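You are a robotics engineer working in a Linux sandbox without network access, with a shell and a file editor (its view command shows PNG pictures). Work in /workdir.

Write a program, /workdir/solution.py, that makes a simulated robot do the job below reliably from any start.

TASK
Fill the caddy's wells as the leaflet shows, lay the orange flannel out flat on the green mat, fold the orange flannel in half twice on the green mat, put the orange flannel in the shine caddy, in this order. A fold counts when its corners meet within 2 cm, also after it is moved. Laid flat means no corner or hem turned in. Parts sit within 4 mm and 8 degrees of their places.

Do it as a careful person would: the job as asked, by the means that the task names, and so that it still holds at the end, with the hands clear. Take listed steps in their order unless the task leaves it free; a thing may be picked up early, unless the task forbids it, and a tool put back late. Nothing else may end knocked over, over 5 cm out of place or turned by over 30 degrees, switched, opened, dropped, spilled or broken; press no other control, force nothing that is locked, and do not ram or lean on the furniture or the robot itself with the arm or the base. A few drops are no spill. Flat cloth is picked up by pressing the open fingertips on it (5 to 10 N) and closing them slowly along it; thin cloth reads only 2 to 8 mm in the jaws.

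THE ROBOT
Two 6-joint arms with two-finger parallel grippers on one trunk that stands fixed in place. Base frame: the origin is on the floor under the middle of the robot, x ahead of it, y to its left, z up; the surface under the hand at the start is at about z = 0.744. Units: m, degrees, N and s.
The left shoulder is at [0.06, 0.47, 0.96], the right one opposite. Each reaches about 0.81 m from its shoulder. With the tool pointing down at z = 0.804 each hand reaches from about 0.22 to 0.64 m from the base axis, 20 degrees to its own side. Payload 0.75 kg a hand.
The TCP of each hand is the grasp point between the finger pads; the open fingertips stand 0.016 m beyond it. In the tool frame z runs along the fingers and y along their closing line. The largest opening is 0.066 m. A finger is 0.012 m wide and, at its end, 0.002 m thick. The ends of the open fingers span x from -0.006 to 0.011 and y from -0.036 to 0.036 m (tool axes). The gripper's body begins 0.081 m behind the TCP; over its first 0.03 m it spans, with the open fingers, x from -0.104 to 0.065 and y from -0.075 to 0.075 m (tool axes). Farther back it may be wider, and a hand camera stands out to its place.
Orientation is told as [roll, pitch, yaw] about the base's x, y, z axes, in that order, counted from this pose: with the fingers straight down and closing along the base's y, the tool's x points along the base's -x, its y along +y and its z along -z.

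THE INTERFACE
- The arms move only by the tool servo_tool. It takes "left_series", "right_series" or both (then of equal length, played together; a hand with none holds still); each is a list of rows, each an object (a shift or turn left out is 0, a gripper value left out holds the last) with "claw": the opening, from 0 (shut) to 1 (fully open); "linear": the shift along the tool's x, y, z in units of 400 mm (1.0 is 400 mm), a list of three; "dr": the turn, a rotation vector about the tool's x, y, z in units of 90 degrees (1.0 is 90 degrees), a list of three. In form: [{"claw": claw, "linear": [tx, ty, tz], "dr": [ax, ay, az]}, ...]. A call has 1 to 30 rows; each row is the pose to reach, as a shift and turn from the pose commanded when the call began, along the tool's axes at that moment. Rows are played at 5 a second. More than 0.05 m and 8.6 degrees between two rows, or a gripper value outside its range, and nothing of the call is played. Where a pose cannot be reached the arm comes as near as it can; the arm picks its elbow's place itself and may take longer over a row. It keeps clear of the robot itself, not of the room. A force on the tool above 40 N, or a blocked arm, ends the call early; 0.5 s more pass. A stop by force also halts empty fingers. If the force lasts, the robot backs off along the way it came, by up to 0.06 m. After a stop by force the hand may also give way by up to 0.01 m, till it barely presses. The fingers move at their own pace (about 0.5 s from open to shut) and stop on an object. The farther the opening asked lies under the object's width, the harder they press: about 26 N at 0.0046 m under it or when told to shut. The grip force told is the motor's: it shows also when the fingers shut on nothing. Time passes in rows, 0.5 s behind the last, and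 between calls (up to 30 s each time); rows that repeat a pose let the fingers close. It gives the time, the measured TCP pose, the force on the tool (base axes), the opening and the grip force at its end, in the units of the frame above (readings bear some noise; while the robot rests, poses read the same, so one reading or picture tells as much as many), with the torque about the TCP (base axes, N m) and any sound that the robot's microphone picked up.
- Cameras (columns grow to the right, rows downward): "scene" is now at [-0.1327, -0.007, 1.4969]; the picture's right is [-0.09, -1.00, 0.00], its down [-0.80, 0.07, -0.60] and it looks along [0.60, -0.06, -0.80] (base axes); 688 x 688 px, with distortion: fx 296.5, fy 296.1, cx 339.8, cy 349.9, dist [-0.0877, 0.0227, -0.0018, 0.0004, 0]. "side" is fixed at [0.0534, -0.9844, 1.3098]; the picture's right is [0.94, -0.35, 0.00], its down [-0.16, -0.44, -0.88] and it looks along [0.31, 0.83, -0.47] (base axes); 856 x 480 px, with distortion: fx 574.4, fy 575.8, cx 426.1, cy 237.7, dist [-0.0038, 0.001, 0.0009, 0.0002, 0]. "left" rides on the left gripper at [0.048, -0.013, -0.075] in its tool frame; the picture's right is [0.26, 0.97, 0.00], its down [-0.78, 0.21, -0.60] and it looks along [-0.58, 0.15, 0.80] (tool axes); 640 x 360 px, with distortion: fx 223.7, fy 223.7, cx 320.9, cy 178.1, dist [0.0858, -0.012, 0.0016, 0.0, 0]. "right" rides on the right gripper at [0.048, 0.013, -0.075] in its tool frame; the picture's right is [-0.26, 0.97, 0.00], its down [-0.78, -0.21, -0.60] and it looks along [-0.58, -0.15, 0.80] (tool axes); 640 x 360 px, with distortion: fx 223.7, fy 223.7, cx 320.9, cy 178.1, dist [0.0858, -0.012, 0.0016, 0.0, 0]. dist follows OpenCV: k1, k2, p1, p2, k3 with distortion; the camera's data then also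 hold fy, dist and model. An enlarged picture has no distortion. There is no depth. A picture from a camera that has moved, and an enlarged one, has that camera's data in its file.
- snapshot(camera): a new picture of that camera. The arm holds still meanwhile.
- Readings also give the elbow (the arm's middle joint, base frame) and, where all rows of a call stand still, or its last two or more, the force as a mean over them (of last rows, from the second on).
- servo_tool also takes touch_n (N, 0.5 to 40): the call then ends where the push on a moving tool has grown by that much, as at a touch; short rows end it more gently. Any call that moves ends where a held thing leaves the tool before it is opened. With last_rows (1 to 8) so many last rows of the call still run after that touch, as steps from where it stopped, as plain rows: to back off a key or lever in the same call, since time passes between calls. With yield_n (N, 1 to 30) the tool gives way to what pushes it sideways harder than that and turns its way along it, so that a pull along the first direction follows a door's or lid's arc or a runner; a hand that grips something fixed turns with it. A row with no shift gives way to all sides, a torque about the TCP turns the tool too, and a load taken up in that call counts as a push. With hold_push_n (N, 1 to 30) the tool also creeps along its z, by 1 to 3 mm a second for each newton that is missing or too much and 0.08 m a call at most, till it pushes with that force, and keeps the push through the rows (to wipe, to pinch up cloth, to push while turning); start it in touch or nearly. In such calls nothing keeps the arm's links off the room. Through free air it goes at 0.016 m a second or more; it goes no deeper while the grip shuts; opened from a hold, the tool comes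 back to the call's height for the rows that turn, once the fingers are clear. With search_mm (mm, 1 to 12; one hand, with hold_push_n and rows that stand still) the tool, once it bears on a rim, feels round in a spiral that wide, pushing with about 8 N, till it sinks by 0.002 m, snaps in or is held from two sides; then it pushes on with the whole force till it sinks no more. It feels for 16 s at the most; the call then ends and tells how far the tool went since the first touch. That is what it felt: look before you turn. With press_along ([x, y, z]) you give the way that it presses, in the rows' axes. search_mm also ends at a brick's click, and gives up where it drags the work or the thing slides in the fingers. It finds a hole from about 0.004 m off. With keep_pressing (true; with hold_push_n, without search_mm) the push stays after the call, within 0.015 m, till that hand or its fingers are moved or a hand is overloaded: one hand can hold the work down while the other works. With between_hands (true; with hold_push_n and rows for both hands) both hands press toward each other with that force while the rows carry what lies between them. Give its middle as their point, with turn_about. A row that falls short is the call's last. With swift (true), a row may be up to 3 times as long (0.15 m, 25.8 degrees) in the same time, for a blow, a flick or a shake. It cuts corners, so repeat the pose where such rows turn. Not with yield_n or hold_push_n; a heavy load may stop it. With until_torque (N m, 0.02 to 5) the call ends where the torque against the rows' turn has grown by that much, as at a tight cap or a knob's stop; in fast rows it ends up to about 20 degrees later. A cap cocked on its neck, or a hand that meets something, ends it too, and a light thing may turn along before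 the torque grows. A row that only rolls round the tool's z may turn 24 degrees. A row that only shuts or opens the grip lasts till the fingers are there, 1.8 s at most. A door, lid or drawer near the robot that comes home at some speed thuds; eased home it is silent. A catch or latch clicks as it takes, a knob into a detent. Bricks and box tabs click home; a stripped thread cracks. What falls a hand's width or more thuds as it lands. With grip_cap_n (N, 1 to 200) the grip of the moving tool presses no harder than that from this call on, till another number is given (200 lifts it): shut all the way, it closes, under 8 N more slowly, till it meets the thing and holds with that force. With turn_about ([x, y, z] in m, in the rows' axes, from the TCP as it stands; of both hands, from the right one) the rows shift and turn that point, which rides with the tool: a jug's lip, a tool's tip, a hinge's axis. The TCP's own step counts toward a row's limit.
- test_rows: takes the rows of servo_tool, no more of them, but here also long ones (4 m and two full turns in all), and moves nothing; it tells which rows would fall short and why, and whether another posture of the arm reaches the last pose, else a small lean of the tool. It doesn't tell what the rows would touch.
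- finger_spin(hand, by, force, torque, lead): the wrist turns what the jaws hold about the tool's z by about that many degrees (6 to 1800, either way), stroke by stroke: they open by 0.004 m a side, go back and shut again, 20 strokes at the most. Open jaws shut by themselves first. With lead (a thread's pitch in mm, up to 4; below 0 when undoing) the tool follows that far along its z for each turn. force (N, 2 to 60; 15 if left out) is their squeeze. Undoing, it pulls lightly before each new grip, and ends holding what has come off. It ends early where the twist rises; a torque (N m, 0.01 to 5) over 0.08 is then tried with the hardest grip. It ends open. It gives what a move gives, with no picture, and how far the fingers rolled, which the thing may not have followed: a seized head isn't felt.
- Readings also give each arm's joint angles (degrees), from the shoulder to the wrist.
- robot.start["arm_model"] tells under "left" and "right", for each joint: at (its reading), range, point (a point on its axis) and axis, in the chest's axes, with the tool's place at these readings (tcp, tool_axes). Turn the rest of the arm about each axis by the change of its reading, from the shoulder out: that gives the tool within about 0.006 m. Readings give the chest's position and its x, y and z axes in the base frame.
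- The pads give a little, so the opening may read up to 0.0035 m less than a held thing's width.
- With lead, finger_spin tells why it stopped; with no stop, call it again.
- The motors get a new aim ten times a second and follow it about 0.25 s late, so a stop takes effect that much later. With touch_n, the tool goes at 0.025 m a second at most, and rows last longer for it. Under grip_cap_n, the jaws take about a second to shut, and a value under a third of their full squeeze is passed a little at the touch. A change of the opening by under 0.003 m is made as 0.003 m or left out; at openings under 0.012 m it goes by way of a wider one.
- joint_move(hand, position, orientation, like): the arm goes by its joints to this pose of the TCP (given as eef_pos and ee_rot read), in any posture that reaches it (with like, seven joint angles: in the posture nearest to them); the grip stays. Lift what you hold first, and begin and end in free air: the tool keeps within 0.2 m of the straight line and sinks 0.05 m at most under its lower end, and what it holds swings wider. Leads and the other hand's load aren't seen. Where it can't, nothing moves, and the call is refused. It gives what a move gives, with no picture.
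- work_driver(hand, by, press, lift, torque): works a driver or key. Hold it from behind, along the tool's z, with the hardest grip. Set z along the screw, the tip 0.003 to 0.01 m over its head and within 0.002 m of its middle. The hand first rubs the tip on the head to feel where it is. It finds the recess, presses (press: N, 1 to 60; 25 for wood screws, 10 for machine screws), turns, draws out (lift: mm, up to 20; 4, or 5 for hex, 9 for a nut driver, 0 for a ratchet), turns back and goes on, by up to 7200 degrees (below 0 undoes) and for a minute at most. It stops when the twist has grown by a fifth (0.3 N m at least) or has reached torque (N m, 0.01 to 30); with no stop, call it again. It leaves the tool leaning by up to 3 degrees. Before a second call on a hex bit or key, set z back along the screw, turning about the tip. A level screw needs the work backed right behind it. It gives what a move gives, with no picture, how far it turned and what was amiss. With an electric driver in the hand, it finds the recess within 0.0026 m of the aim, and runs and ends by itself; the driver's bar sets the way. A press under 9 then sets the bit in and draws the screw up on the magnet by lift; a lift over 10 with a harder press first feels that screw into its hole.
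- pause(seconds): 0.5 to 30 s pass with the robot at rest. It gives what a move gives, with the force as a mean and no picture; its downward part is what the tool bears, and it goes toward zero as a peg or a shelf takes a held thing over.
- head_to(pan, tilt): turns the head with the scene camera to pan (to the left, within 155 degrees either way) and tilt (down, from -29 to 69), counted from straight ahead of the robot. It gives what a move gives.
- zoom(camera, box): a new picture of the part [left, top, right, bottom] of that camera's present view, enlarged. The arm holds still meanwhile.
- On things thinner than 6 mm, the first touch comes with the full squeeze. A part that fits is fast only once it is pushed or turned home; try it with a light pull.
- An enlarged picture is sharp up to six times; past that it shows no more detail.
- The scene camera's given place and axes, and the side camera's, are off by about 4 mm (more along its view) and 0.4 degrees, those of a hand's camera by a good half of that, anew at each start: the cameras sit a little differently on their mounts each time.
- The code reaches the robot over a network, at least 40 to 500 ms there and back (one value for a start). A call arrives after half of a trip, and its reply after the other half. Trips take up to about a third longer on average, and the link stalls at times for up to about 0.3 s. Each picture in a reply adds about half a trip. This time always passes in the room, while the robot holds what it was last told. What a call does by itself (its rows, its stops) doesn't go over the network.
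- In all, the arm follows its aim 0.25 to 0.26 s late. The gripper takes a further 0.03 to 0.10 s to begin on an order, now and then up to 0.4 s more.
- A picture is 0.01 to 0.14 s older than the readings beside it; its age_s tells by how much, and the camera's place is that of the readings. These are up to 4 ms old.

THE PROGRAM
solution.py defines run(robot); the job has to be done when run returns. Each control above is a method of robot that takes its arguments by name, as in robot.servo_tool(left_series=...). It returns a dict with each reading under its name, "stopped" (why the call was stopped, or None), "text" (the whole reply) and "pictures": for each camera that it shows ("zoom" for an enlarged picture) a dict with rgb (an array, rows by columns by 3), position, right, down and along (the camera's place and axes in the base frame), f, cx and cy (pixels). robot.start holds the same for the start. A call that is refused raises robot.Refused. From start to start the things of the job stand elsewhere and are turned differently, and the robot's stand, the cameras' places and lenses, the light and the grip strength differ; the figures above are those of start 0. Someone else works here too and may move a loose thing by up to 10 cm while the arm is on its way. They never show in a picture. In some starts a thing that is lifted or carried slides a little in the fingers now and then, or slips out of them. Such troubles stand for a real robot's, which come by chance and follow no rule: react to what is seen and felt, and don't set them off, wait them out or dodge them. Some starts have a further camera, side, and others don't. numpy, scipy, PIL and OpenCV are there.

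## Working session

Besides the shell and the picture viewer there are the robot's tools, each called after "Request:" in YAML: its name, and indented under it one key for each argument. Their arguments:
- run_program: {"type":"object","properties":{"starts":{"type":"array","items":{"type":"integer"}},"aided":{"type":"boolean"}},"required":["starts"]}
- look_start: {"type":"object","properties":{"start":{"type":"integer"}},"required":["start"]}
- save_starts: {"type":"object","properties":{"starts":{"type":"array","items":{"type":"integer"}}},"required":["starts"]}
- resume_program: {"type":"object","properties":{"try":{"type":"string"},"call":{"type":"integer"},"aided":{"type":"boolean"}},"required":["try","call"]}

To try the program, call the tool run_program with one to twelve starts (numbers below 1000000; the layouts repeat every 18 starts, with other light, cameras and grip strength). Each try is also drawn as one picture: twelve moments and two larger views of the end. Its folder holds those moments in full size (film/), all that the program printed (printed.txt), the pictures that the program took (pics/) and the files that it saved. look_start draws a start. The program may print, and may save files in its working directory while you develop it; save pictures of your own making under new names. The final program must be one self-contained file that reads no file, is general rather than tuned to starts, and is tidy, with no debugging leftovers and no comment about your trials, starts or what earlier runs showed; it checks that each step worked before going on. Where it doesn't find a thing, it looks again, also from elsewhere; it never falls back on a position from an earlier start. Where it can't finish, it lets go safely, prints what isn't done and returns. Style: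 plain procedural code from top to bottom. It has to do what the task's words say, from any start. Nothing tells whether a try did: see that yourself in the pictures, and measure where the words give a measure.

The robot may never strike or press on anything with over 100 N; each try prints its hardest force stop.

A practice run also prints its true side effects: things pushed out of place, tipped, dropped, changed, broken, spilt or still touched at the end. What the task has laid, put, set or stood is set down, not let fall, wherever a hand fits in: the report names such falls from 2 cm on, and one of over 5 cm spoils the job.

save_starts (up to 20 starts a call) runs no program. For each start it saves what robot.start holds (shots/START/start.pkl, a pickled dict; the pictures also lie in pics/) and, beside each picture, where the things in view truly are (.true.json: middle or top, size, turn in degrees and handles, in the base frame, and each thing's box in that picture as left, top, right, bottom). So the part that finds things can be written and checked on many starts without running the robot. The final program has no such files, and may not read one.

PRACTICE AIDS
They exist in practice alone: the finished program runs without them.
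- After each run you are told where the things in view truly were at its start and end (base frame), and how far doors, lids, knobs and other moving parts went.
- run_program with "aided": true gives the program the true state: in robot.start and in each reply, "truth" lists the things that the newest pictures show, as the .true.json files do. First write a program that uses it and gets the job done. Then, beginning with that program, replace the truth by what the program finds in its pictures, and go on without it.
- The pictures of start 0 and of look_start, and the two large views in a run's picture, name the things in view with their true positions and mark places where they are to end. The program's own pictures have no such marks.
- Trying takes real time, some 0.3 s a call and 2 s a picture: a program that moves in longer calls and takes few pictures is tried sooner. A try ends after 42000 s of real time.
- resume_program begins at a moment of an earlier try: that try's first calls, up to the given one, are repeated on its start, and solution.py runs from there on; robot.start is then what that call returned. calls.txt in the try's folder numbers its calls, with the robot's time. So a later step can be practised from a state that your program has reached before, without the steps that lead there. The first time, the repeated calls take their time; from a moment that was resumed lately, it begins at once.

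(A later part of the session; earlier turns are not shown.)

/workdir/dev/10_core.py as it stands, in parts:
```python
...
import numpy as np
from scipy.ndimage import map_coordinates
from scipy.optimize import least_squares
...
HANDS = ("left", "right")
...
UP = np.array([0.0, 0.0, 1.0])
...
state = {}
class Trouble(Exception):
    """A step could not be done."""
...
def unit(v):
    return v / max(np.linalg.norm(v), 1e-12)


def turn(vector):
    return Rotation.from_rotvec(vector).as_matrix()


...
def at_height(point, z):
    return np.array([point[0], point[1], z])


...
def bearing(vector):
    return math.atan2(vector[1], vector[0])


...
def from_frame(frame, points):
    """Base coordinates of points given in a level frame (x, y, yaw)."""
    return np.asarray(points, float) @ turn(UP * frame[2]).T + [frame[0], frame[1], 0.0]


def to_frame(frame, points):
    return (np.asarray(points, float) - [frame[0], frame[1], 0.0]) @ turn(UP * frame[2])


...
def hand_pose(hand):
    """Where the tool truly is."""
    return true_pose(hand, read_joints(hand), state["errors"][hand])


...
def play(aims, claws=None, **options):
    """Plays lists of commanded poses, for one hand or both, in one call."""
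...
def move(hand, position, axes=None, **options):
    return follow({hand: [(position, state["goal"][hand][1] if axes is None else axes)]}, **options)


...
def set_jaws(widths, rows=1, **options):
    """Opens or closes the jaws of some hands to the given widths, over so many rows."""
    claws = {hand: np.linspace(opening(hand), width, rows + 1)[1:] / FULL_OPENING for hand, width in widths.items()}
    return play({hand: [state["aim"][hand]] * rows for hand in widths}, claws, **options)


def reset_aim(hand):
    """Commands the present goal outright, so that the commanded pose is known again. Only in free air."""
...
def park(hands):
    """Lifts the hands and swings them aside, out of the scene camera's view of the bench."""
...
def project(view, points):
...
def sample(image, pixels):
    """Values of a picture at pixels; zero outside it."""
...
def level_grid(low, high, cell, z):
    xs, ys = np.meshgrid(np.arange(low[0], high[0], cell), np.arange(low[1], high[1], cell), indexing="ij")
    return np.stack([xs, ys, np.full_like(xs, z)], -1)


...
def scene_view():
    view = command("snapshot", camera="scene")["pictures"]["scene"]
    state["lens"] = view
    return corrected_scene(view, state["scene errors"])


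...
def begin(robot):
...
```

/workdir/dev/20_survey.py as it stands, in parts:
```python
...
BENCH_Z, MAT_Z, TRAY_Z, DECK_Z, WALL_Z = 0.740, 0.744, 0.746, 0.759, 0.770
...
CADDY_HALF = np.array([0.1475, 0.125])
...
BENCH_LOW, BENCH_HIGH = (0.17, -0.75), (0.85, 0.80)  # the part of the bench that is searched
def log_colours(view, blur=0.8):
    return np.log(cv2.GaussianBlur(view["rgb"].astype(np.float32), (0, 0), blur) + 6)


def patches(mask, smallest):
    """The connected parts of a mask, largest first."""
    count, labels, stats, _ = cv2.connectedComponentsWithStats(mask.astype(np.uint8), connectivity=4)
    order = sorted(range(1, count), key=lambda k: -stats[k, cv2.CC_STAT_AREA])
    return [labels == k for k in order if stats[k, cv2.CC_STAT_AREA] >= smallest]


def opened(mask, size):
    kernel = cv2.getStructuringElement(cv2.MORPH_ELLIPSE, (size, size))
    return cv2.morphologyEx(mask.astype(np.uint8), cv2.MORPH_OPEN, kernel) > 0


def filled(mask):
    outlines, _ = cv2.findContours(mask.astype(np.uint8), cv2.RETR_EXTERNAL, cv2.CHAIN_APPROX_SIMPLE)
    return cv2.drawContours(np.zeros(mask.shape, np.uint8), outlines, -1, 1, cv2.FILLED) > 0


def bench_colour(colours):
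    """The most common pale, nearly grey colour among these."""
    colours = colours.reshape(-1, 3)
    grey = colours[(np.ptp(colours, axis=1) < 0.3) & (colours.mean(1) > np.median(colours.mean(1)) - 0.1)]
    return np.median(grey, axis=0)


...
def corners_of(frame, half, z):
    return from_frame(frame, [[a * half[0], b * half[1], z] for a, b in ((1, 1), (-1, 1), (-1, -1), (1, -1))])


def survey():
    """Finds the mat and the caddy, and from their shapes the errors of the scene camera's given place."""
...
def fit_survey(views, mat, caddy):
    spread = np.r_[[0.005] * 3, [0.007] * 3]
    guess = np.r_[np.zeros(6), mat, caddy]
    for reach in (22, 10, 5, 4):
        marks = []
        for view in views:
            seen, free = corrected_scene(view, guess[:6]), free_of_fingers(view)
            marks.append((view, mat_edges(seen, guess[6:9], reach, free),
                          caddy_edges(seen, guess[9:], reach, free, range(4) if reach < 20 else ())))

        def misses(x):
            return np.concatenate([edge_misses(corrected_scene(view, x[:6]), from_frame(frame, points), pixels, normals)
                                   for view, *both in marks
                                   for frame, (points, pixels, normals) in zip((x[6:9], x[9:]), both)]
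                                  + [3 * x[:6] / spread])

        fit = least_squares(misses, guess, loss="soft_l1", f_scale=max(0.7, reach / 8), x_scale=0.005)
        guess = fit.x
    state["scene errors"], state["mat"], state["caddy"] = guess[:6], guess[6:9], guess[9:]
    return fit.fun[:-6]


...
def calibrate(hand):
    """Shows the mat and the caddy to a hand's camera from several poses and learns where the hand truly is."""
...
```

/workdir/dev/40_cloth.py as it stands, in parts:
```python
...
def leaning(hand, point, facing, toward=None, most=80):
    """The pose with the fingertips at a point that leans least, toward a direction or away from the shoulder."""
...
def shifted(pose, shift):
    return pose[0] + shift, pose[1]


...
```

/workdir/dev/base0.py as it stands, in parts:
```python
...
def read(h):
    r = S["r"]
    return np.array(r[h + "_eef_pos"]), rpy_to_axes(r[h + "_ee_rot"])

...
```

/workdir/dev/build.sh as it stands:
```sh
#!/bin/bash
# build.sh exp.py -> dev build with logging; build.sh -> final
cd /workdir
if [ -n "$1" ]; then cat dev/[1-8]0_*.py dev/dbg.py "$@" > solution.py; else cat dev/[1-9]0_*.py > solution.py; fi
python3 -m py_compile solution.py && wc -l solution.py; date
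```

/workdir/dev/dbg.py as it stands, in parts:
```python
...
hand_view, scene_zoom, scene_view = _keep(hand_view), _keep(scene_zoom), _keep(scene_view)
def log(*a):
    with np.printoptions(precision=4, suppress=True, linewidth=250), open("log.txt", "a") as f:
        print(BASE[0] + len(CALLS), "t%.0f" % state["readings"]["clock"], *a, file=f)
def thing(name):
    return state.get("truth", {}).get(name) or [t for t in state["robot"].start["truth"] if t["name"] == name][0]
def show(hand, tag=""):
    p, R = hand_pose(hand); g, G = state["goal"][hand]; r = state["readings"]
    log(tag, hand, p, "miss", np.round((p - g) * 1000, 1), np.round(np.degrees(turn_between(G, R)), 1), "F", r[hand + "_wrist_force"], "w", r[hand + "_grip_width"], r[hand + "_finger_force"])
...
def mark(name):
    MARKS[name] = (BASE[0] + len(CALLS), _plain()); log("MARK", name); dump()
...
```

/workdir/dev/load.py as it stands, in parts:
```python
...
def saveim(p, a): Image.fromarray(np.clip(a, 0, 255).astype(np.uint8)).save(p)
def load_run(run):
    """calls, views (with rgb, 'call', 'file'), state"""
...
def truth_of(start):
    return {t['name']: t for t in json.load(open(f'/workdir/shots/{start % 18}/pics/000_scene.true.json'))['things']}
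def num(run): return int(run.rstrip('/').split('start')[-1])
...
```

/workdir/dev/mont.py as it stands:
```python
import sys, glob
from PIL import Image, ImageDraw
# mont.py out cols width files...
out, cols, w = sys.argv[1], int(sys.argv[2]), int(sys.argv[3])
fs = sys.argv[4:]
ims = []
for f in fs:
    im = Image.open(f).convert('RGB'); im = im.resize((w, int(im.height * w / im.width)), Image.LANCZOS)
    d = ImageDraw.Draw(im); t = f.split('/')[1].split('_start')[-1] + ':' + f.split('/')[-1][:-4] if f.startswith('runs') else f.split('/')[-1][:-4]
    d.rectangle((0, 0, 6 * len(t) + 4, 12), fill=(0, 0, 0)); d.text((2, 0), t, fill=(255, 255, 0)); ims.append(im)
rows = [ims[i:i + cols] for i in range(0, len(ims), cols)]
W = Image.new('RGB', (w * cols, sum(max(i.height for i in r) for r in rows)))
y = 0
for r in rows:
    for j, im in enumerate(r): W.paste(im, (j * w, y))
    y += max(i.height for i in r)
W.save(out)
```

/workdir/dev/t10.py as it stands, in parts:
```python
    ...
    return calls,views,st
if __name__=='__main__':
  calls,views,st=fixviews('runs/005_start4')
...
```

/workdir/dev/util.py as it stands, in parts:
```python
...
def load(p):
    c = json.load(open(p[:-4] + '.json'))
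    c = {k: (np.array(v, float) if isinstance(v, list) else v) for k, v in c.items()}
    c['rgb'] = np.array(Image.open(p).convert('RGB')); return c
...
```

View /workdir/pics/m.png

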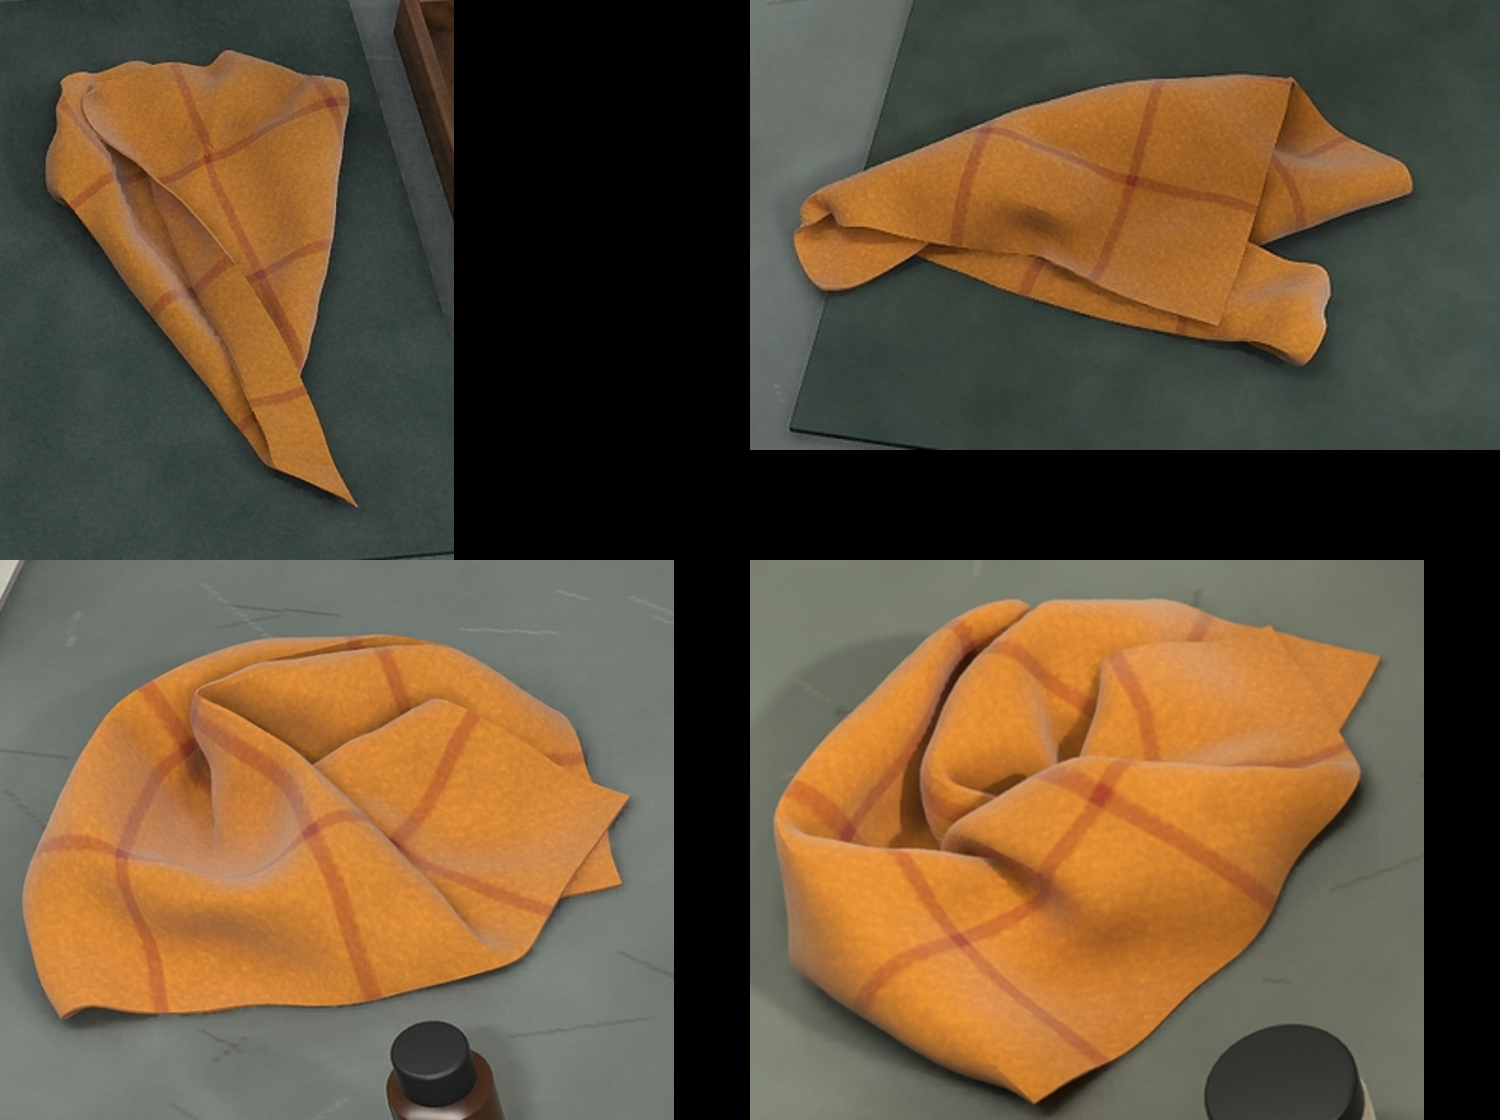

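```bash
cd /workdir && cat > dev/cache.py <<'E'
import glob, pickle, base64, zlib, sys
out = {}
for f in sorted(glob.glob('/workdir/runs/*/marks.pkl')):
    m = pickle.load(open(f, 'rb')).get('calibrated')
    if m and (len(sys.argv) < 2 or f.split('/')[-2].split('start')[-1] in sys.argv[1:]):
        s = m[1]
        out[tuple(round(float(v), 3) for v in s['mount']['left'][0]) + tuple(round(float(v), 2) for v in (s['lens']['f'], s['lens']['cx']))] = {k: s[k] for k in ('errors', 'mat', 'caddy', 'scene errors')}
open('/workdir/dev/_cache.py', 'w').write('\nCACHE = %r\n' % base64.b64encode(zlib.compress(pickle.dumps(out))))
print(len(out), list(out)[:3])
E
cat >> dev/dbg.py <<'E'
def prepare(robot):
    begin(robot)
    key = tuple(round(float(v), 2) for v in (state["lens"]["f"], state["lens"]["cx"]))
    known = [v for k, v in pickle.loads(zlib.decompress(base64.b64decode(CACHE))).items() if k[-2:] == key]
    park(HANDS)
    if known:
        state.update(known[0])
        for hand in HANDS: state["goal"][hand] = hand_pose(hand)
        log("cached calibration")
    else:
        survey()
        for hand in HANDS:
            calibrate(hand); park([hand])
        mark("calibrated")
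def cloth(tag=""):
    t = thing("orange flannel"); c = np.array(t["own_corners"])
    log("CLOTH", tag, t["lies_open"], t["own_corners"], "top", t["top_z"], "sides", np.linalg.norm(c - np.roll(c, 1, 0), axis=1))
    return c + np.r_[state["mat"][:2] - thing("green mat")["top"][:2], 0]
def look(tag, centre=None, r=0.22):
    m = state["mat"] if centre is None else centre
    scene_zoom(corners_of([m[0], m[1], 0], (r, r), MAT_Z if centre is None else centre[2]))
    return cloth(tag)
E
python3 dev/cache.py
cat > dev/e5.py <<'E'

@guarded
def run(robot):
    prepare(robot)
    h = "left"
    mid = np.array(thing("orange flannel")["centre"])
    c = look("start", mid, 0.13)
    plan = {(0.445, -0.085): [(0.05, 0, 0.025, 7), (0.066, 90, 0.025, 7), (0.05, 90, 0.028, 3)],
            (0.445, 0.065): [(0.066, 0, 0.035, 7), (0.05, 90, 0.02, 7), (0.04, 90, 0.025, 7)],
            (0.445, -0.135): [(0.05, 90, 0.02, 7), (0.066, 0, 0.025, 7), (0.045, 0, 0.03, 10)],
            (0.495, 0.015): [(0.066, 90, 0.04, 7), (0.04, 0, 0.03, 5), (0.066, 0, 0.02, 7)]}[tuple(thing("green mat")["top"][:2])]
    for width, delta, depth, push in plan:
        mid = np.array(thing("orange flannel")["centre"])
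        b = unit(at_height(mid - c[3], 0))
        p = at_height(c[3] + depth * b, BENCH_Z)
        pose = leaning(h, p, bearing(b) - math.radians(delta))
        log("TRY", width, delta, depth, push, "lean", math.degrees(math.acos(-pose[1][2, 2])))
        move(h, *shifted(pose, 0.1 * UP), swing=True, step=0.045)
        set_jaws({h: width})
        move(h, *shifted(pose, 0.012 * UP), step=0.02)
        move(h, *shifted(pose, 0.0 * UP), step=0.006)
        play({h: [state["aim"][h]] * 3}, hold_push_n=push); show(h, "push")
        hand_view(h, (170, 0, 490, 180))
        set_jaws({h: width / 2}, 4, hold_push_n=push); show(h, "half")
        hand_view(h, (170, 0, 490, 180))
        set_jaws({h: 0}, 4, hold_push_n=push); show(h, "shut")
        hand_view(h, (170, 0, 490, 180))
        move(h, *shifted(pose, 0.05 * UP - 0.03 * b), step=0.02); show(h, "up")
        reset_aim(h)
        hand_view(h, (170, 0, 490, 180)); cloth()
        move(h, *shifted(pose, 0.002 * UP - 0.03 * b), step=0.02)
        set_jaws({h: width}, 3)
        move(h, *shifted(pose, 0.08 * UP - 0.03 * b), step=0.03)
        hand_view(h, (170, 0, 490, 180)); c = cloth()
E
dev/build.sh dev/_cache.py dev/e5.py
```

```text
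4 [(0.047, -0.012, -0.076, 305.5, 339.8), (0.048, -0.013, -0.076, 317.0, 339.8), (0.047, -0.013, -0.076, 351.3, 339.8)]
929 solution.py
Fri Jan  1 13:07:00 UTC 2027
```

Request:
run_program:
  starts: [3,5,7,16]
  aided: true

```text
start 3: the program ran to its end; ended at 69 s after 55 calls; force stops 0; side effects: none; picture: runs/007_start3/film.png
truly, at the start (base frame, m): wax tin middle [0.38, 0.354, 0.753], turned -11.0 degrees; dauber middle [0.336, 0.139, 0.779], turned -23.0 degrees; cream jar middle [0.301, 0.279, 0.764], turned 109.0 degrees; edge dye bottle middle [0.296, 0.374, 0.777], turned -120.0 degrees; orange flannel middle [0.579, 0.285, 0.755], its own corners [[0.613, 0.268, 0.741], [0.58, 0.194, 0.741], [0.61, 0.187, 0.741], [0.486, 0.32, 0.741]], 35% lying open; green mat top [0.445, -0.085, 0.744], turned -90.0 degrees; caddy top [0.475, -0.41, 0.746], turned -90.0 degrees; steel shank middle [0.38, 0.523, 0.76], turned 0.0 degrees; heel dowel middle [0.473, 0.525, 0.769], turned 0.0 degrees; heel dowel middle [0.518, 0.525, 0.769], turned 0.0 degrees; rubber top piece middle [0.344, 0.585, 0.762], turned 0.0 degrees; cork filler middle [0.447, 0.586, 0.76], turned 0.0 degrees; toe plate middle [0.541, 0.585, 0.761], turned 0.0 degrees
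truly, at the end (base frame, m): wax tin middle [0.38, 0.354, 0.753], turned -11.0 degrees; dauber middle [0.336, 0.139, 0.779], turned -23.0 degrees; cream jar middle [0.301, 0.279, 0.764], turned 109.0 degrees; edge dye bottle middle [0.296, 0.374, 0.777], turned -120.0 degrees; orange flannel middle [0.516, 0.324, 0.751], its own corners [[0.579, 0.318, 0.744], [0.637, 0.24, 0.741], [0.491, 0.182, 0.741], [0.42, 0.393, 0.741]], 52% lying open; green mat top [0.445, -0.085, 0.744], turned -90.0 degrees; caddy top [0.475, -0.41, 0.746], turned -90.0 degrees; heel dowel middle [0.473, 0.525, 0.769], turned 0.0 degrees; steel shank middle [0.38, 0.523, 0.76], turned 0.0 degrees; cork filler middle [0.447, 0.586, 0.76], turned 0.0 degrees; rubber top piece middle [0.344, 0.585, 0.762], turned 0.0 degrees; toe plate middle [0.541, 0.585, 0.761], turned 0.0 degrees; parts board middle [0.445, 0.665, 0.756], turned -90.0 degrees; dark heel lift middle [0.444, 0.673, 0.761], turned 0.0 degrees; dark heel lift middle [0.344, 0.673, 0.761], turned 0.0 degrees; pale heel lift middle [0.544, 0.673, 0.761], turned 0.0 degrees

start 5: the program ran to its end; ended at 27 s after 21 calls; force stops 0; side effects: none; picture: runs/007_start5/film.png
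truly, at the start (base frame, m): wax tin middle [0.352, 0.513, 0.753], turned 90.0 degrees; dauber middle [0.337, 0.302, 0.779], turned -141.0 degrees; cream jar middle [0.345, 0.402, 0.764], turned -33.0 degrees; edge dye bottle middle [0.435, 0.313, 0.777], turned 137.0 degrees; orange flannel middle [0.593, 0.403, 0.756], its own corners [[0.616, 0.38, 0.741], [0.583, 0.298, 0.741], [0.624, 0.305, 0.742], [0.514, 0.458, 0.741]], 32% lying open; green mat top [0.445, 0.065, 0.744], turned -90.0 degrees; caddy top [0.475, -0.26, 0.746], turned -90.0 degrees; shine caddy middle [0.435, -0.26, 0.756], turned -90.0 degrees; steel shank middle [0.38, 0.673, 0.76], turned 0.0 degrees; heel dowel middle [0.473, 0.675, 0.769], turned 0.0 degrees; heel dowel middle [0.518, 0.675, 0.769], turned 0.0 degrees
truly, at the end (base frame, m): wax tin middle [0.352, 0.513, 0.753], turned 90.0 degrees; dauber middle [0.337, 0.302, 0.779], turned -141.0 degrees; cream jar middle [0.345, 0.402, 0.764], turned -33.0 degrees; edge dye bottle middle [0.435, 0.313, 0.777], turned 137.0 degrees; orange flannel middle [0.573, 0.415, 0.754], its own corners [[0.613, 0.387, 0.741], [0.587, 0.296, 0.741], [0.577, 0.312, 0.743], [0.5, 0.47, 0.741]], 36% lying open; green mat top [0.445, 0.065, 0.744], turned -90.0 degrees; caddy top [0.475, -0.26, 0.746], turned -90.0 degrees; heel dowel middle [0.518, 0.675, 0.769], turned 0.0 degrees; heel dowel middle [0.473, 0.675, 0.769], turned 0.0 degrees; steel shank middle [0.38, 0.673, 0.76], turned 0.0 degrees; toe plate middle [0.541, 0.735, 0.761], turned 0.0 degrees; cork filler middle [0.447, 0.736, 0.76], turned 0.0 degrees; rubber top piece middle [0.344, 0.735, 0.762], turned 0.0 degrees; toe half middle [0.478, -0.698, 0.761], turned 0.0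 degrees; pale heel lift middle [0.544, 0.823, 0.761], turned 0.0 degrees; leaflet middle [0.739, 0.77, 0.873], turned -90.0 degrees
Traceback (most recent call last):
  File "solution.py", line 866, in run
    f(robot)
    ~^^^^^^^
  File "solution.py", line 912, in run
    log("TRY", width, delta, depth, push, "lean", math.degrees(math.acos(-pose[1][2, 2])))
                                                               ~~~~~~~~~^^^^^^^^^^^^^^^^
ValueError: math domain error

start 7: the program ran to its end; ended at 71 s after 55 calls; force stops 0; side effects: none; picture: runs/007_start7/film.png
truly, at the start (base frame, m): wax tin middle [0.327, 0.327, 0.753], turned 171.0 degrees; dauber middle [0.307, 0.157, 0.779], turned -72.0 degrees; cream jar middle [0.402, 0.125, 0.764], turned -127.0 degrees; edge dye bottle middle [0.305, 0.067, 0.777], turned -38.0 degrees; orange flannel middle [0.548, 0.2, 0.755], its own corners [[0.584, 0.195, 0.741], [0.605, 0.104, 0.741], [0.622, 0.14, 0.743], [0.471, 0.199, 0.741]], 32% lying open; green mat top [0.445, -0.135, 0.744], turned -90.0 degrees; caddy top [0.475, -0.46, 0.746], turned -90.0 degrees; shine caddy middle [0.435, -0.46, 0.756], turned -90.0 degrees; leaflet middle [0.724, -0.276, 0.873], turned -93.0 degrees
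truly, at the end (base frame, m): wax tin middle [0.327, 0.327, 0.753], turned 171.0 degrees; dauber middle [0.307, 0.157, 0.779], turned -72.0 degrees; cream jar middle [0.402, 0.125, 0.764], turned -127.0 degrees; edge dye bottle middle [0.305, 0.067, 0.777], turned -38.0 degrees; orange flannel middle [0.473, 0.193, 0.75], its own corners [[0.544, 0.209, 0.741], [0.581, 0.134, 0.741], [0.548, 0.154, 0.742], [0.426, 0.17, 0.741]], 35% lying open; green mat top [0.445, -0.135, 0.744], turned -90.0 degrees; caddy top [0.475, -0.46, 0.746], turned -90.0 degrees; heel dowel middle [0.473, 0.475, 0.769], turned 0.0 degrees; steel shank middle [0.38, 0.473, 0.76], turned 0.0 degrees; heel dowel middle [0.518, 0.475, 0.769], turned 0.0 degrees; cork filler middle [0.447, 0.536, 0.76], turned 0.0 degrees; shine caddy middle [0.435, -0.46, 0.756], turned -90.0 degrees; rubber top piece middle [0.344, 0.535, 0.762], turned 0.0 degrees; toe plate middle [0.541, 0.535, 0.761], turned 0.0 degrees

start 16: the program ran to its end; ended at 76 s after 55 calls; force stops 0; side effects: none; picture: runs/007_start16/film.png
truly, at the start (base frame, m): wax tin middle [0.326, 0.432, 0.753], turned -46.0 degrees; dauber middle [0.463, 0.463, 0.779], turned -102.0 degrees; cream jar middle [0.451, 0.294, 0.764], turned 157.0 degrees; edge dye bottle middle [0.341, 0.328, 0.777], turned 33.0 degrees; orange flannel middle [0.623, 0.375, 0.757], its own corners [[0.663, 0.368, 0.741], [0.658, 0.281, 0.741], [0.696, 0.303, 0.743], [0.518, 0.397, 0.741]], 30% lying open; green mat top [0.495, 0.015, 0.744], turned -90.0 degrees; caddy top [0.525, -0.31, 0.746], turned -90.0 degrees; steel shank middle [0.43, 0.623, 0.76], turned 0.0 degrees; shine caddy middle [0.485, -0.31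, 0.756], turned -90.0 degrees
truly, at the end (base frame, m): wax tin middle [0.326, 0.432, 0.753], turned -46.0 degrees; dauber middle [0.463, 0.49, 0.779], turned -106.0 degrees; cream jar middle [0.451, 0.294, 0.764], turned 157.0 degrees; edge dye bottle middle [0.341, 0.328, 0.777], turned 33.0 degrees; orange flannel middle [0.574, 0.387, 0.75], its own corners [[0.66, 0.381, 0.741], [0.682, 0.309, 0.741], [0.598, 0.256, 0.748], [0.426, 0.444, 0.741]], 49% lying open; green mat top [0.495, 0.015, 0.744], turned -90.0 degrees; caddy top [0.525, -0.31, 0.746], turned -90.0 degrees; steel shank middle [0.43, 0.623, 0.76], turned 0.0 degrees; heel dowel middle [0.523, 0.625, 0.769], turned 0.0 degrees; heel dowel middle [0.568, 0.625, 0.769], turned 0.0 degrees; rubber top piece middle [0.394, 0.685, 0.762], turned 0.0 degrees; cork filler middle [0.497, 0.686, 0.76], turned 0.0 degrees; toe plate middle [0.591, 0.685, 0.761], turned 0.0 degrees; parts board middle [0.495, 0.765, 0.756], turned -90.0 degrees; dark heel lift middle [0.394, 0.773, 0.761], turned 0.0 degrees; dark heel lift middle [0.494, 0.773, 0.761], turned 0.0 degrees
```

```bash
cd /workdir; for s in 3 5 7 16; do echo S$s; grep -h "TRY\|shut\|STOP\| up " runs/007_start$s/log.txt | sed 's/left.*F//' | cut -c1-100 | paste - - -; done; python3 dev/mont.py pics/m.png 5 320 runs/007_start{3,7,16}/pics/0[1-9]*zoom.png
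```

```text
S3
4 t7 TRY 0.05 0 0.025 7 lean 0.0	13 t21 shut  [-5.2, 3.1, 10.1] w 0.002 27.9	15 t22 up  [8.8, -4.8, -3.8] w 0.002 28.4
21 t27 TRY 0.066 90 0.025 7 lean 8.537736462515939e-07	30 t45 shut  [-5.1, 1.6, 9.3] w 0.0073 3.3	32 t47 up  [7.5, -2.6, -3.9] w 0.0026 23.2
38 t52 TRY 0.05 90 0.028 3 lean 0.0	47 t62 shut  [-1.5, 1.2, 6.9] w 0.0027 28.1	49 t64 up  [8.5, -4.2, -4.5] w 0.0027 27.9
S5
4 t8 TRY 0.066 0 0.035 7 lean 0.0	13 t20 shut  [-6.1, 0.4, 9.9] w 0.0021 20.8	15 t22 up  [9.5, -2.2, -3.9] w 0.0021 19.9
    log("TRY", width, delta, depth, push, "lean", math.degrees(math.acos(-pose[1][2, 2])))		
S7
4 t7 TRY 0.05 90 0.02 7 lean 0.0	13 t21 shut  [1.1, -1.1, 10.3] w 0.0021 25.2	15 t22 up  [9.5, -5.6, -4.2] w 0.0021 24.9
21 t27 TRY 0.066 0 0.025 7 lean 0.0	30 t44 shut  [-1.9, 1.8, 10.2] w 0.0067 3.1	32 t46 up  [8.3, -4.7, -4.2] w 0.0018 24.6
38 t50 TRY 0.045 0 0.03 10 lean 0.0	47 t65 shut  [0.0, 0.0, 11.8] w 0.0067 11.5	49 t67 up  [9.1, -5.5, -4.5] w 0.0035 3.5
S16
4 t8 TRY 0.066 90 0.04 7 lean 1.2074182697257333e-06	13 t23 shut  [-4.7, 1.3, 10.4] w 0.0026 32.7	15 t25 up  [9.2, -2.5, -4.4] w 0.0026 32.7
21 t31 TRY 0.04 0 0.03 5 lean 0.0	30 t45 shut  [3.1, -0.1, 8.1] w 0.002 32.9	32 t46 up  [8.8, -2.2, -3.8] w 0.002 33.0
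38 t57 TRY 0.066 0 0.02 7 lean 8.537736462515939e-07	47 t68 STOPPED servo_tool stopped in row 3 (left hand): the held thing left the tool; the commanded 	47 t68 shut  [-3.3, -0.2, 0.0] w 0.0109 2.5
49 t70 up  [8.3, -1.6, -3.7] w 0.0073 0.5		
```

View /workdir/pics/m.png

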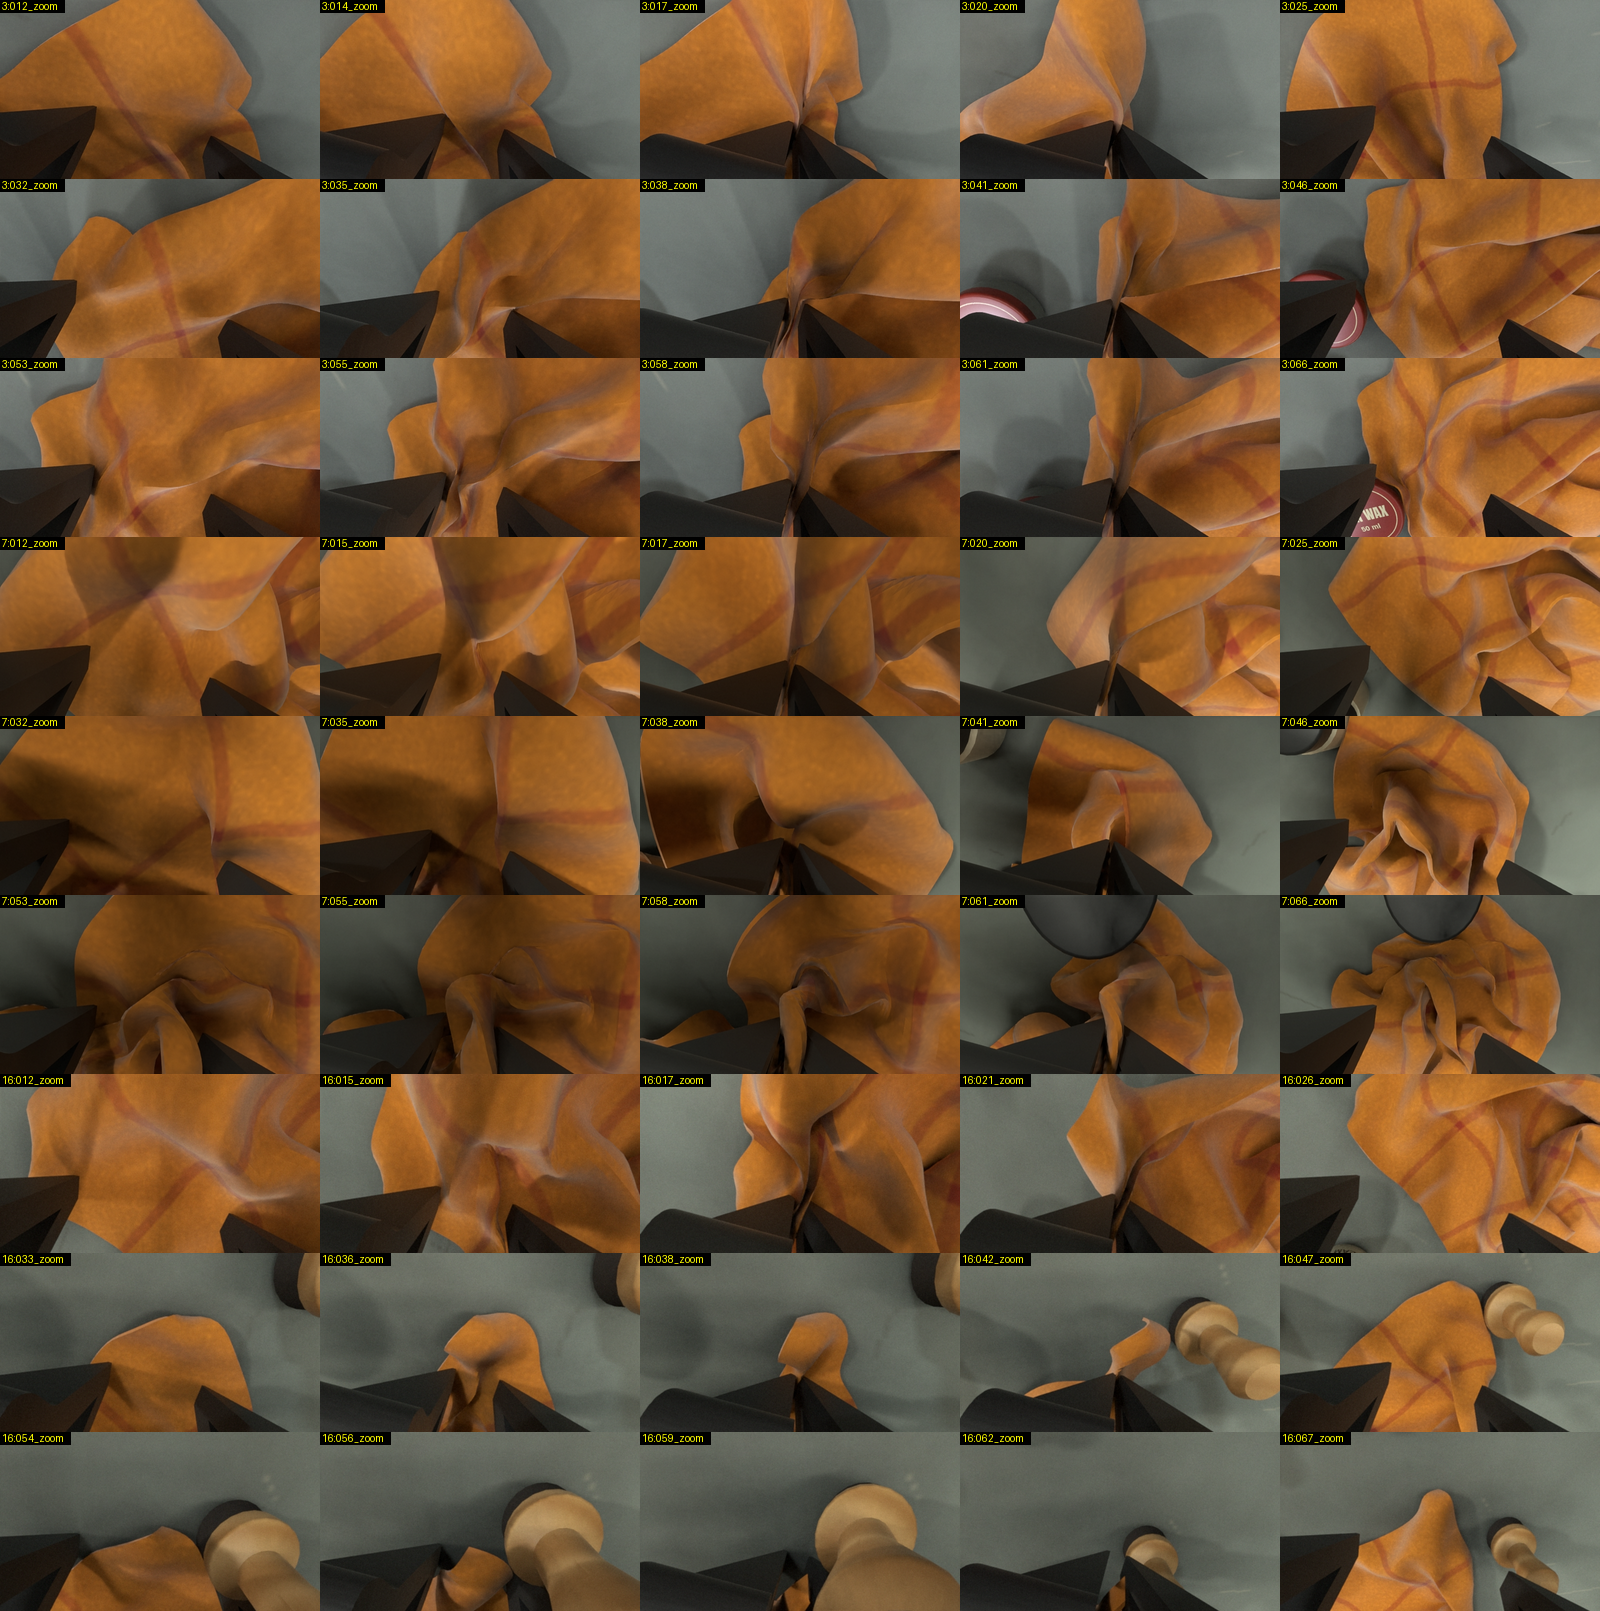

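```bash
cd /workdir && cat > dev/t14.py <<'E'
exec(open('dev/load.py').read())
ims=[]
for run in sorted(glob.glob('runs/006*'))+sorted(glob.glob('runs/005*'))[:3]:
    calls,views,st=load_run(run)
    v=[v for v in views if not v.get('hand')][3]
    c=log_colours(v,0.6); v0=views[0]
    grid=level_grid(BENCH_LOW,BENCH_HIGH,0.003,MAT_Z); b=bench_colour(sample(log_colours(v0),project(v0,grid)))
    t=c-b; rb=t[...,0]-t[...,2]; rg=t[...,0]-t[...,1]
    m=opened(rb>0.8,9)
    cad=sample(log_colours(views[2]),project(views[2],from_frame(st['caddy'],level_grid((-.04,-.1),(.12,.1),.002,TRAY_Z))))-b
    print(run,b.round(2),'cloth rb',np.percentile(rb[m],[5,50,95]).round(2),'rg',np.percentile(rg[m],[5,50,95]).round(2),'r',np.percentile(t[...,0][m],[5,50,95]).round(2),
      '| wood rb',np.percentile(cad[...,0]-cad[...,2],[5,50,95]).round(2),'rg',np.percentile(cad[...,0]-cad[...,1],[5,50,95]).round(2),'r',np.percentile(cad[...,0],[5,50,95]).round(2))
    if len(ims)<4: ims.append(np.clip(rb*150,0,255)[100:600,100:600])
saveim('pics/m.png',np.hstack(ims[:3]))
E
python3 dev/t14.py
```

```text
runs/006_start16 [4.78 4.84 4.8 ] cloth rb [0.88 1.24 1.34] rg [0.43 0.49 0.93] r [0.24 0.51 0.57] | wood rb [0.58 0.7  0.79] rg [0.35 0.39 0.42] r [-0.41 -0.03  0.17]
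runs/006_start3 [4.63 4.7  4.68] cloth rb [0.88 1.17 1.38] rg [0.44 0.5  1.04] r [0.16 0.47 0.58] | wood rb [0.57 0.71 0.79] rg [0.35 0.4  0.43] r [-0.22  0.02  0.2 ]
runs/006_start5 [4.79 4.85 4.79] cloth rb [0.89 1.22 1.33] rg [0.44 0.49 0.62] r [0.32 0.55 0.62] | wood rb [0.61 0.73 0.81] rg [0.36 0.4  0.43] r [-0.34  0.01  0.23]
runs/006_start7 [4.86 4.89 4.76] cloth rb [0.89 1.24 1.37] rg [0.43 0.49 0.6 ] r [0.18 0.5  0.6 ] | wood rb [0.59 0.72 0.81] rg [0.35 0.4  0.43] r [-0.17  0.04  0.19]
runs/005_start10 [4.74 4.75 4.65] cloth rb [0.9  1.21 1.36] rg [0.44 0.5  1.  ] r [0.18 0.51 0.62] | wood rb [0.6  0.71 0.8 ] rg [0.36 0.4  0.43] r [-0.52  0.09  0.26]
runs/005_start14 [4.96 5.06 5.07] cloth rb [0.88 1.2  1.3 ] rg [0.42 0.47 0.85] r [0.12 0.49 0.54] | wood rb [0.53 0.65 0.74] rg [0.33 0.38 0.41] r [-0.22 -0.02  0.12]
runs/005_start18 [5.03 5.09 5.09] cloth rb [0.88 1.2  1.32] rg [0.38 0.47 0.98] r [0.13 0.4  0.49] | wood rb [0.57 0.69 0.77] rg [0.35 0.38 0.41] r [-0.28 -0.07  0.08]
```

View /workdir/pics/m.png

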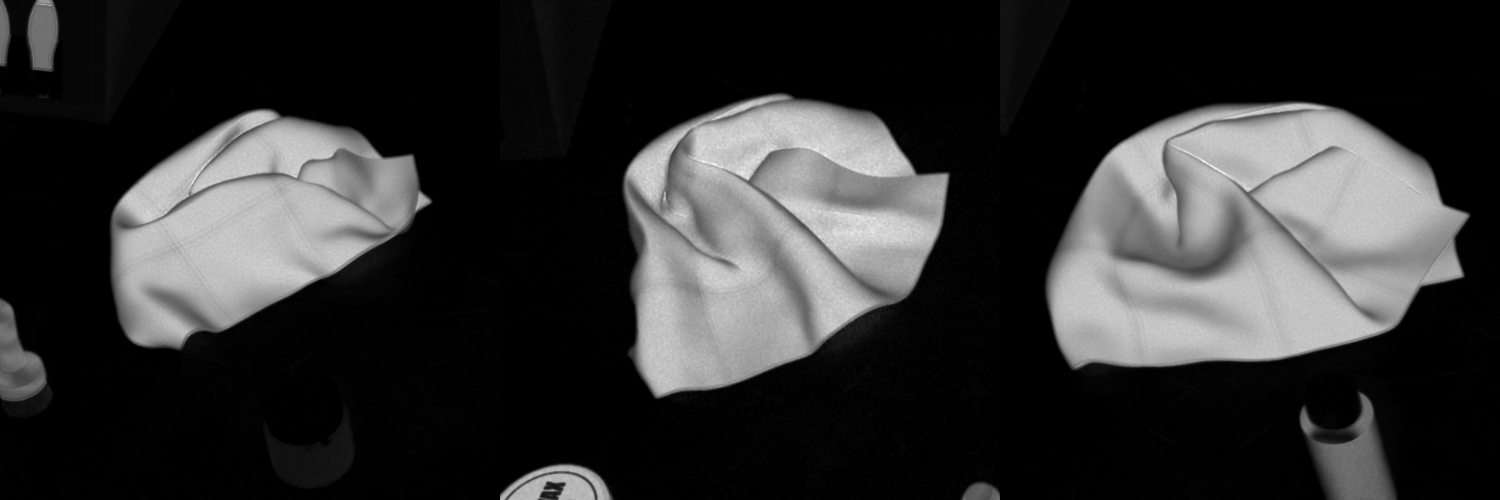

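```bash
cd /workdir && sed -i 's/    state\["scene errors"\], state\["mat"\], state\["caddy"\] = guess\[:6\], guess\[6:9\], guess\[9:\]/&/' dev/20_survey.py && cat > dev/35_flannel.py <<'E'


# ---------------------------------------------------------------- seeing the flannel

FLANNEL = 0.26  # the length of its sides
CLOTH_Z = 0.745
CELL = 0.001


def bench_tint(view):
    """How much redder than blue the grey bench looks in a wide view."""
    grid = level_grid(BENCH_LOW, BENCH_HIGH, 0.004, MAT_Z)
    colour = bench_colour(sample(log_colours(view), project(view, grid)))
    return colour[0] - colour[2]


def warmth_of(view):
    """How orange each pixel is: about 1.3 on cloth that faces the camera, less on the rims of its folds."""
    colours = log_colours(view, 0.6)
    return colours[..., 0] - colours[..., 2] - state["tint"]


def map_flannel(view, low, high, cell=CELL):
    """The flannel as seen from above: the grid of points, their warmth and the mask of the cloth, or None."""
    grid = level_grid(low, high, cell, CLOTH_Z)
    warmth = sample(warmth_of(view), project(view, grid))
    rim = 0.004 + cell
    over_caddy = np.all(np.abs(to_frame(state["caddy"], grid)[..., :2] - [0.008, -0.008]) < CADDY_HALF + 0.008 + rim, -1)
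    cores = patches(opened(warmth > 0.95, 1 + 2 * round(0.004 / cell)), 0.004 / cell ** 2)
    for patch in patches((warmth > np.where(over_caddy, 0.9, 0.4)), 0.004 / cell ** 2) if cores else ():
        if np.any(patch & cores[0]):
            return {"grid": grid, "warmth": warmth, "mask": filled(patch)}
    return None


def outline_of(flannel):
    """The outline as evenly spaced points, anticlockwise from above."""
    rows = max(cv2.findContours(flannel["mask"].astype(np.uint8), cv2.RETR_EXTERNAL, cv2.CHAIN_APPROX_NONE)[0], key=len)
    points = gaussian_filter1d(flannel["grid"][rows[:, 0, 1], rows[:, 0, 0]], 0.8, axis=0, mode="wrap")
    if cv2.contourArea(points[:, :2].astype(np.float32), True) < 0:
        points = points[::-1]
    points = np.r_[points, points[:1]]
    run = np.r_[0, np.cumsum(np.linalg.norm(np.diff(points, axis=0), axis=1))]
    return np.stack([np.interp(np.arange(0, run[-1], CELL), run, points[:, k]) for k in range(3)], -1)


def mapped(flannel, name, points):
    """Values of one of the flannel's maps at points."""
    cells = (np.asarray(points) - flannel["grid"][0, 0])[..., 1::-1] / CELL
    return sample(flannel[name].astype(np.float32), cells)


def fit_line(points):
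    """The middle and direction of points along a line, and how far they stray from it."""
    middle = points.mean(0)
    _, spreads, directions = np.linalg.svd(points - middle, full_matrices=False)
    return middle, directions[0] * np.sign(directions[0] @ (points[-1] - points[0])), spreads[1] / len(points) ** 0.5


def find_tips(flannel):
    """The points where the outline juts out, each with its way inward and how much it looks like a flat corner."""
    outline = flannel["outline"]
    bends = sum(np.arctan2(np.cross(outline - np.roll(outline, span, 0), np.roll(outline, -span, 0) - outline)[:, 2],
                           ((outline - np.roll(outline, span, 0)) * (np.roll(outline, -span, 0) - outline)).sum(1))
                for span in (4, 12)) / 2
    tips = []
    for index in np.flatnonzero((bends == maximum_filter1d(bends, 21, mode="wrap")) & (bends > 0.5)):
        around = np.roll(outline, -index, 0)
        legs = [around[3:26], around[-3:-26:-1]]
        lines = [fit_line(leg) for leg in legs]
        near = [fit_line(leg[:8]) for leg in legs]
        inward = unit(np.cross(UP, lines[0][1] - lines[1][1]))
        angle = math.acos(np.clip(lines[0][1] @ lines[1][1], -1, 1))
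        rims = [np.percentile(mapped(flannel, "warmth", leg[3:] + 0.0025 * sign * np.cross(UP, line[1])), 30)
                for leg, line, sign in zip(legs, lines, (1, -1))]
        fan = np.array([around[0] + reach * turn(UP * angle * share) @ inward
                        for reach in np.arange(0.008, 0.04, 0.003) for share in np.linspace(-0.3, 0.3, 7)])
        inside = mapped(flannel, "warmth", fan)
        blunt = np.mean([abs(np.cross(line[1], line[0] - around[0])[2]) for line in near])
        marks = {"angle": angle, "near angle": math.acos(np.clip(near[0][1] @ near[1][1], -1, 1)), "blunt": blunt,
                 "stray": max(line[2] for line in lines), "rim": min(rims), "rim2": max(rims),
                 "inside": np.percentile(inside, 10), "spread": inside.std()}
        tips.append({"point": around[0], "inward": inward, "index": index, "marks": marks})
    for tip in tips:
        m = tip["marks"]
        doubt = (((m["angle"] - math.pi / 2) / 0.3) ** 2 + ((m["near angle"] - math.pi / 2) / 0.35) ** 2
                 + (m["stray"] / 0.0008) ** 2 + (max(1.15 - m["rim"], 0) / 0.12) ** 2 + (m["spread"] / 0.06) ** 2)
        tip["corner"] = 1 / (1 + doubt / 4)
    return tips


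def describe(flannel):
    flannel["outline"] = outline_of(flannel)
    flannel["middle"] = flannel["grid"][flannel["mask"]].mean(0)
    flannel["area"] = flannel["mask"].sum() * CELL ** 2
    flannel["tips"] = find_tips(flannel)
    return flannel


def look_at_flannel():
    """Finds the flannel in a wide view and maps it from an enlarged one. The hands must be out of the way."""
    for attempt in range(3):
        view = scene_view()
        state["tint"] = bench_tint(view)
        rough = map_flannel(view, BENCH_LOW, BENCH_HIGH, 0.003)
        if rough is not None:
            points = rough["grid"][rough["mask"]]
            low, high = points.min(0) - 0.025, points.max(0) + 0.025
            flannel = map_flannel(scene_zoom(corners_of(np.r_[(low + high)[:2] / 2, 0], (high - low) / 2, CLOTH_Z)),
                                  low, high)
            if flannel is not None:
                return describe(flannel)
    raise Trouble("the flannel was not found")
E
sed -i 's/from scipy.ndimage import map_coordinates/from scipy.ndimage import gaussian_filter1d, maximum_filter1d/' dev/10_core.py; grep -n map_coordinates dev/[1-8]0_*.py; sed -i 's/\[1-8\]0_/[1-8][0-9]_/; s/\[1-9\]0_/[1-9][0-9]_/' dev/build.sh dev/load.py
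cat > dev/tips.py <<'E'
# tips.py runs... : draws the tips found in the zooms of runs
exec(open('dev/load.py').read())
def flannels(run):
    calls,views,st=load_run(run); state.update(st); out=[]
    wide=[v for v in views if not v.get('hand') and 'dist' in v]
    if wide: state['tint']=bench_tint(wide[0])
    for v in views:
        if v.get('hand') or 'dist' in v or 'orange flannel' not in v.get('truth',{}): continue
        t=v['truth']['orange flannel']
        if t['top_z']>0.82: continue
        c=np.array(t['own_corners'])+np.r_[st['mat'][:2]-truth_of(num(run))['green mat']['top'][:2],0]
        if np.abs(project(v,np.array(t['centre']))-344).max()>200: continue
        m=np.array(t['centre']); f=map_flannel(v,m-.23,m+.23)
        if f is None: continue
        describe(f); f['true']=c; f['view']=v; f['open']=t['lies_open']; out.append(f)
    return out
def draw(f,size=400):
    lo,hi=f['outline'].min(0),f['outline'].max(0); m=(lo+hi)/2; r=max((hi-lo).max()/2+.02,.17)
    g=level_grid(m-r,m+r,2*r/size,CLOTH_Z)[:size,:size][::-1,::-1]
    im=np.ascontiguousarray(sample(f['view']['rgb'],project(f['view'],g)))
    P=lambda p:(int((m[1]+r-p[1])/(2*r)*size),int((m[0]+r-p[0])/(2*r)*size))
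    for c in f['true']: cv2.circle(im,P(c),7,(0,255,255),1)
    for t in f['tips']:
        cv2.line(im,P(t['point']),P(t['point']+.02*t['inward']),(0,0,255),1)
        cv2.putText(im,'%d'%(100*t['corner']),P(t['point']-.012*t['inward']+[0,.008,0]),0,.42,(255,255,255),1,cv2.LINE_AA)
    cv2.putText(im,'%d:%s %.2f a%.2f'%(num(f['view']['file'].split('/')[1]),f['view']['file'].split('/')[-1][:3],f['open'],f['area']/FLANNEL**2),(2,12),0,.42,(255,255,0),1,cv2.LINE_AA)
    return im
def grid_of(ims,cols):
    ims=ims+[ims[0]*0]*(-len(ims)%cols); return np.vstack([np.hstack(ims[i:i+cols]) for i in range(0,len(ims),cols)])
if __name__=='__main__' and len(sys.argv)>1:
    fs=[f for run in sys.argv[1:] for f in flannels(run)]
    saveim('pics/m.png',grid_of([draw(f,320) for f in fs],5))
E
python3 dev/tips.py runs/006*
```

```text
(no output)
```

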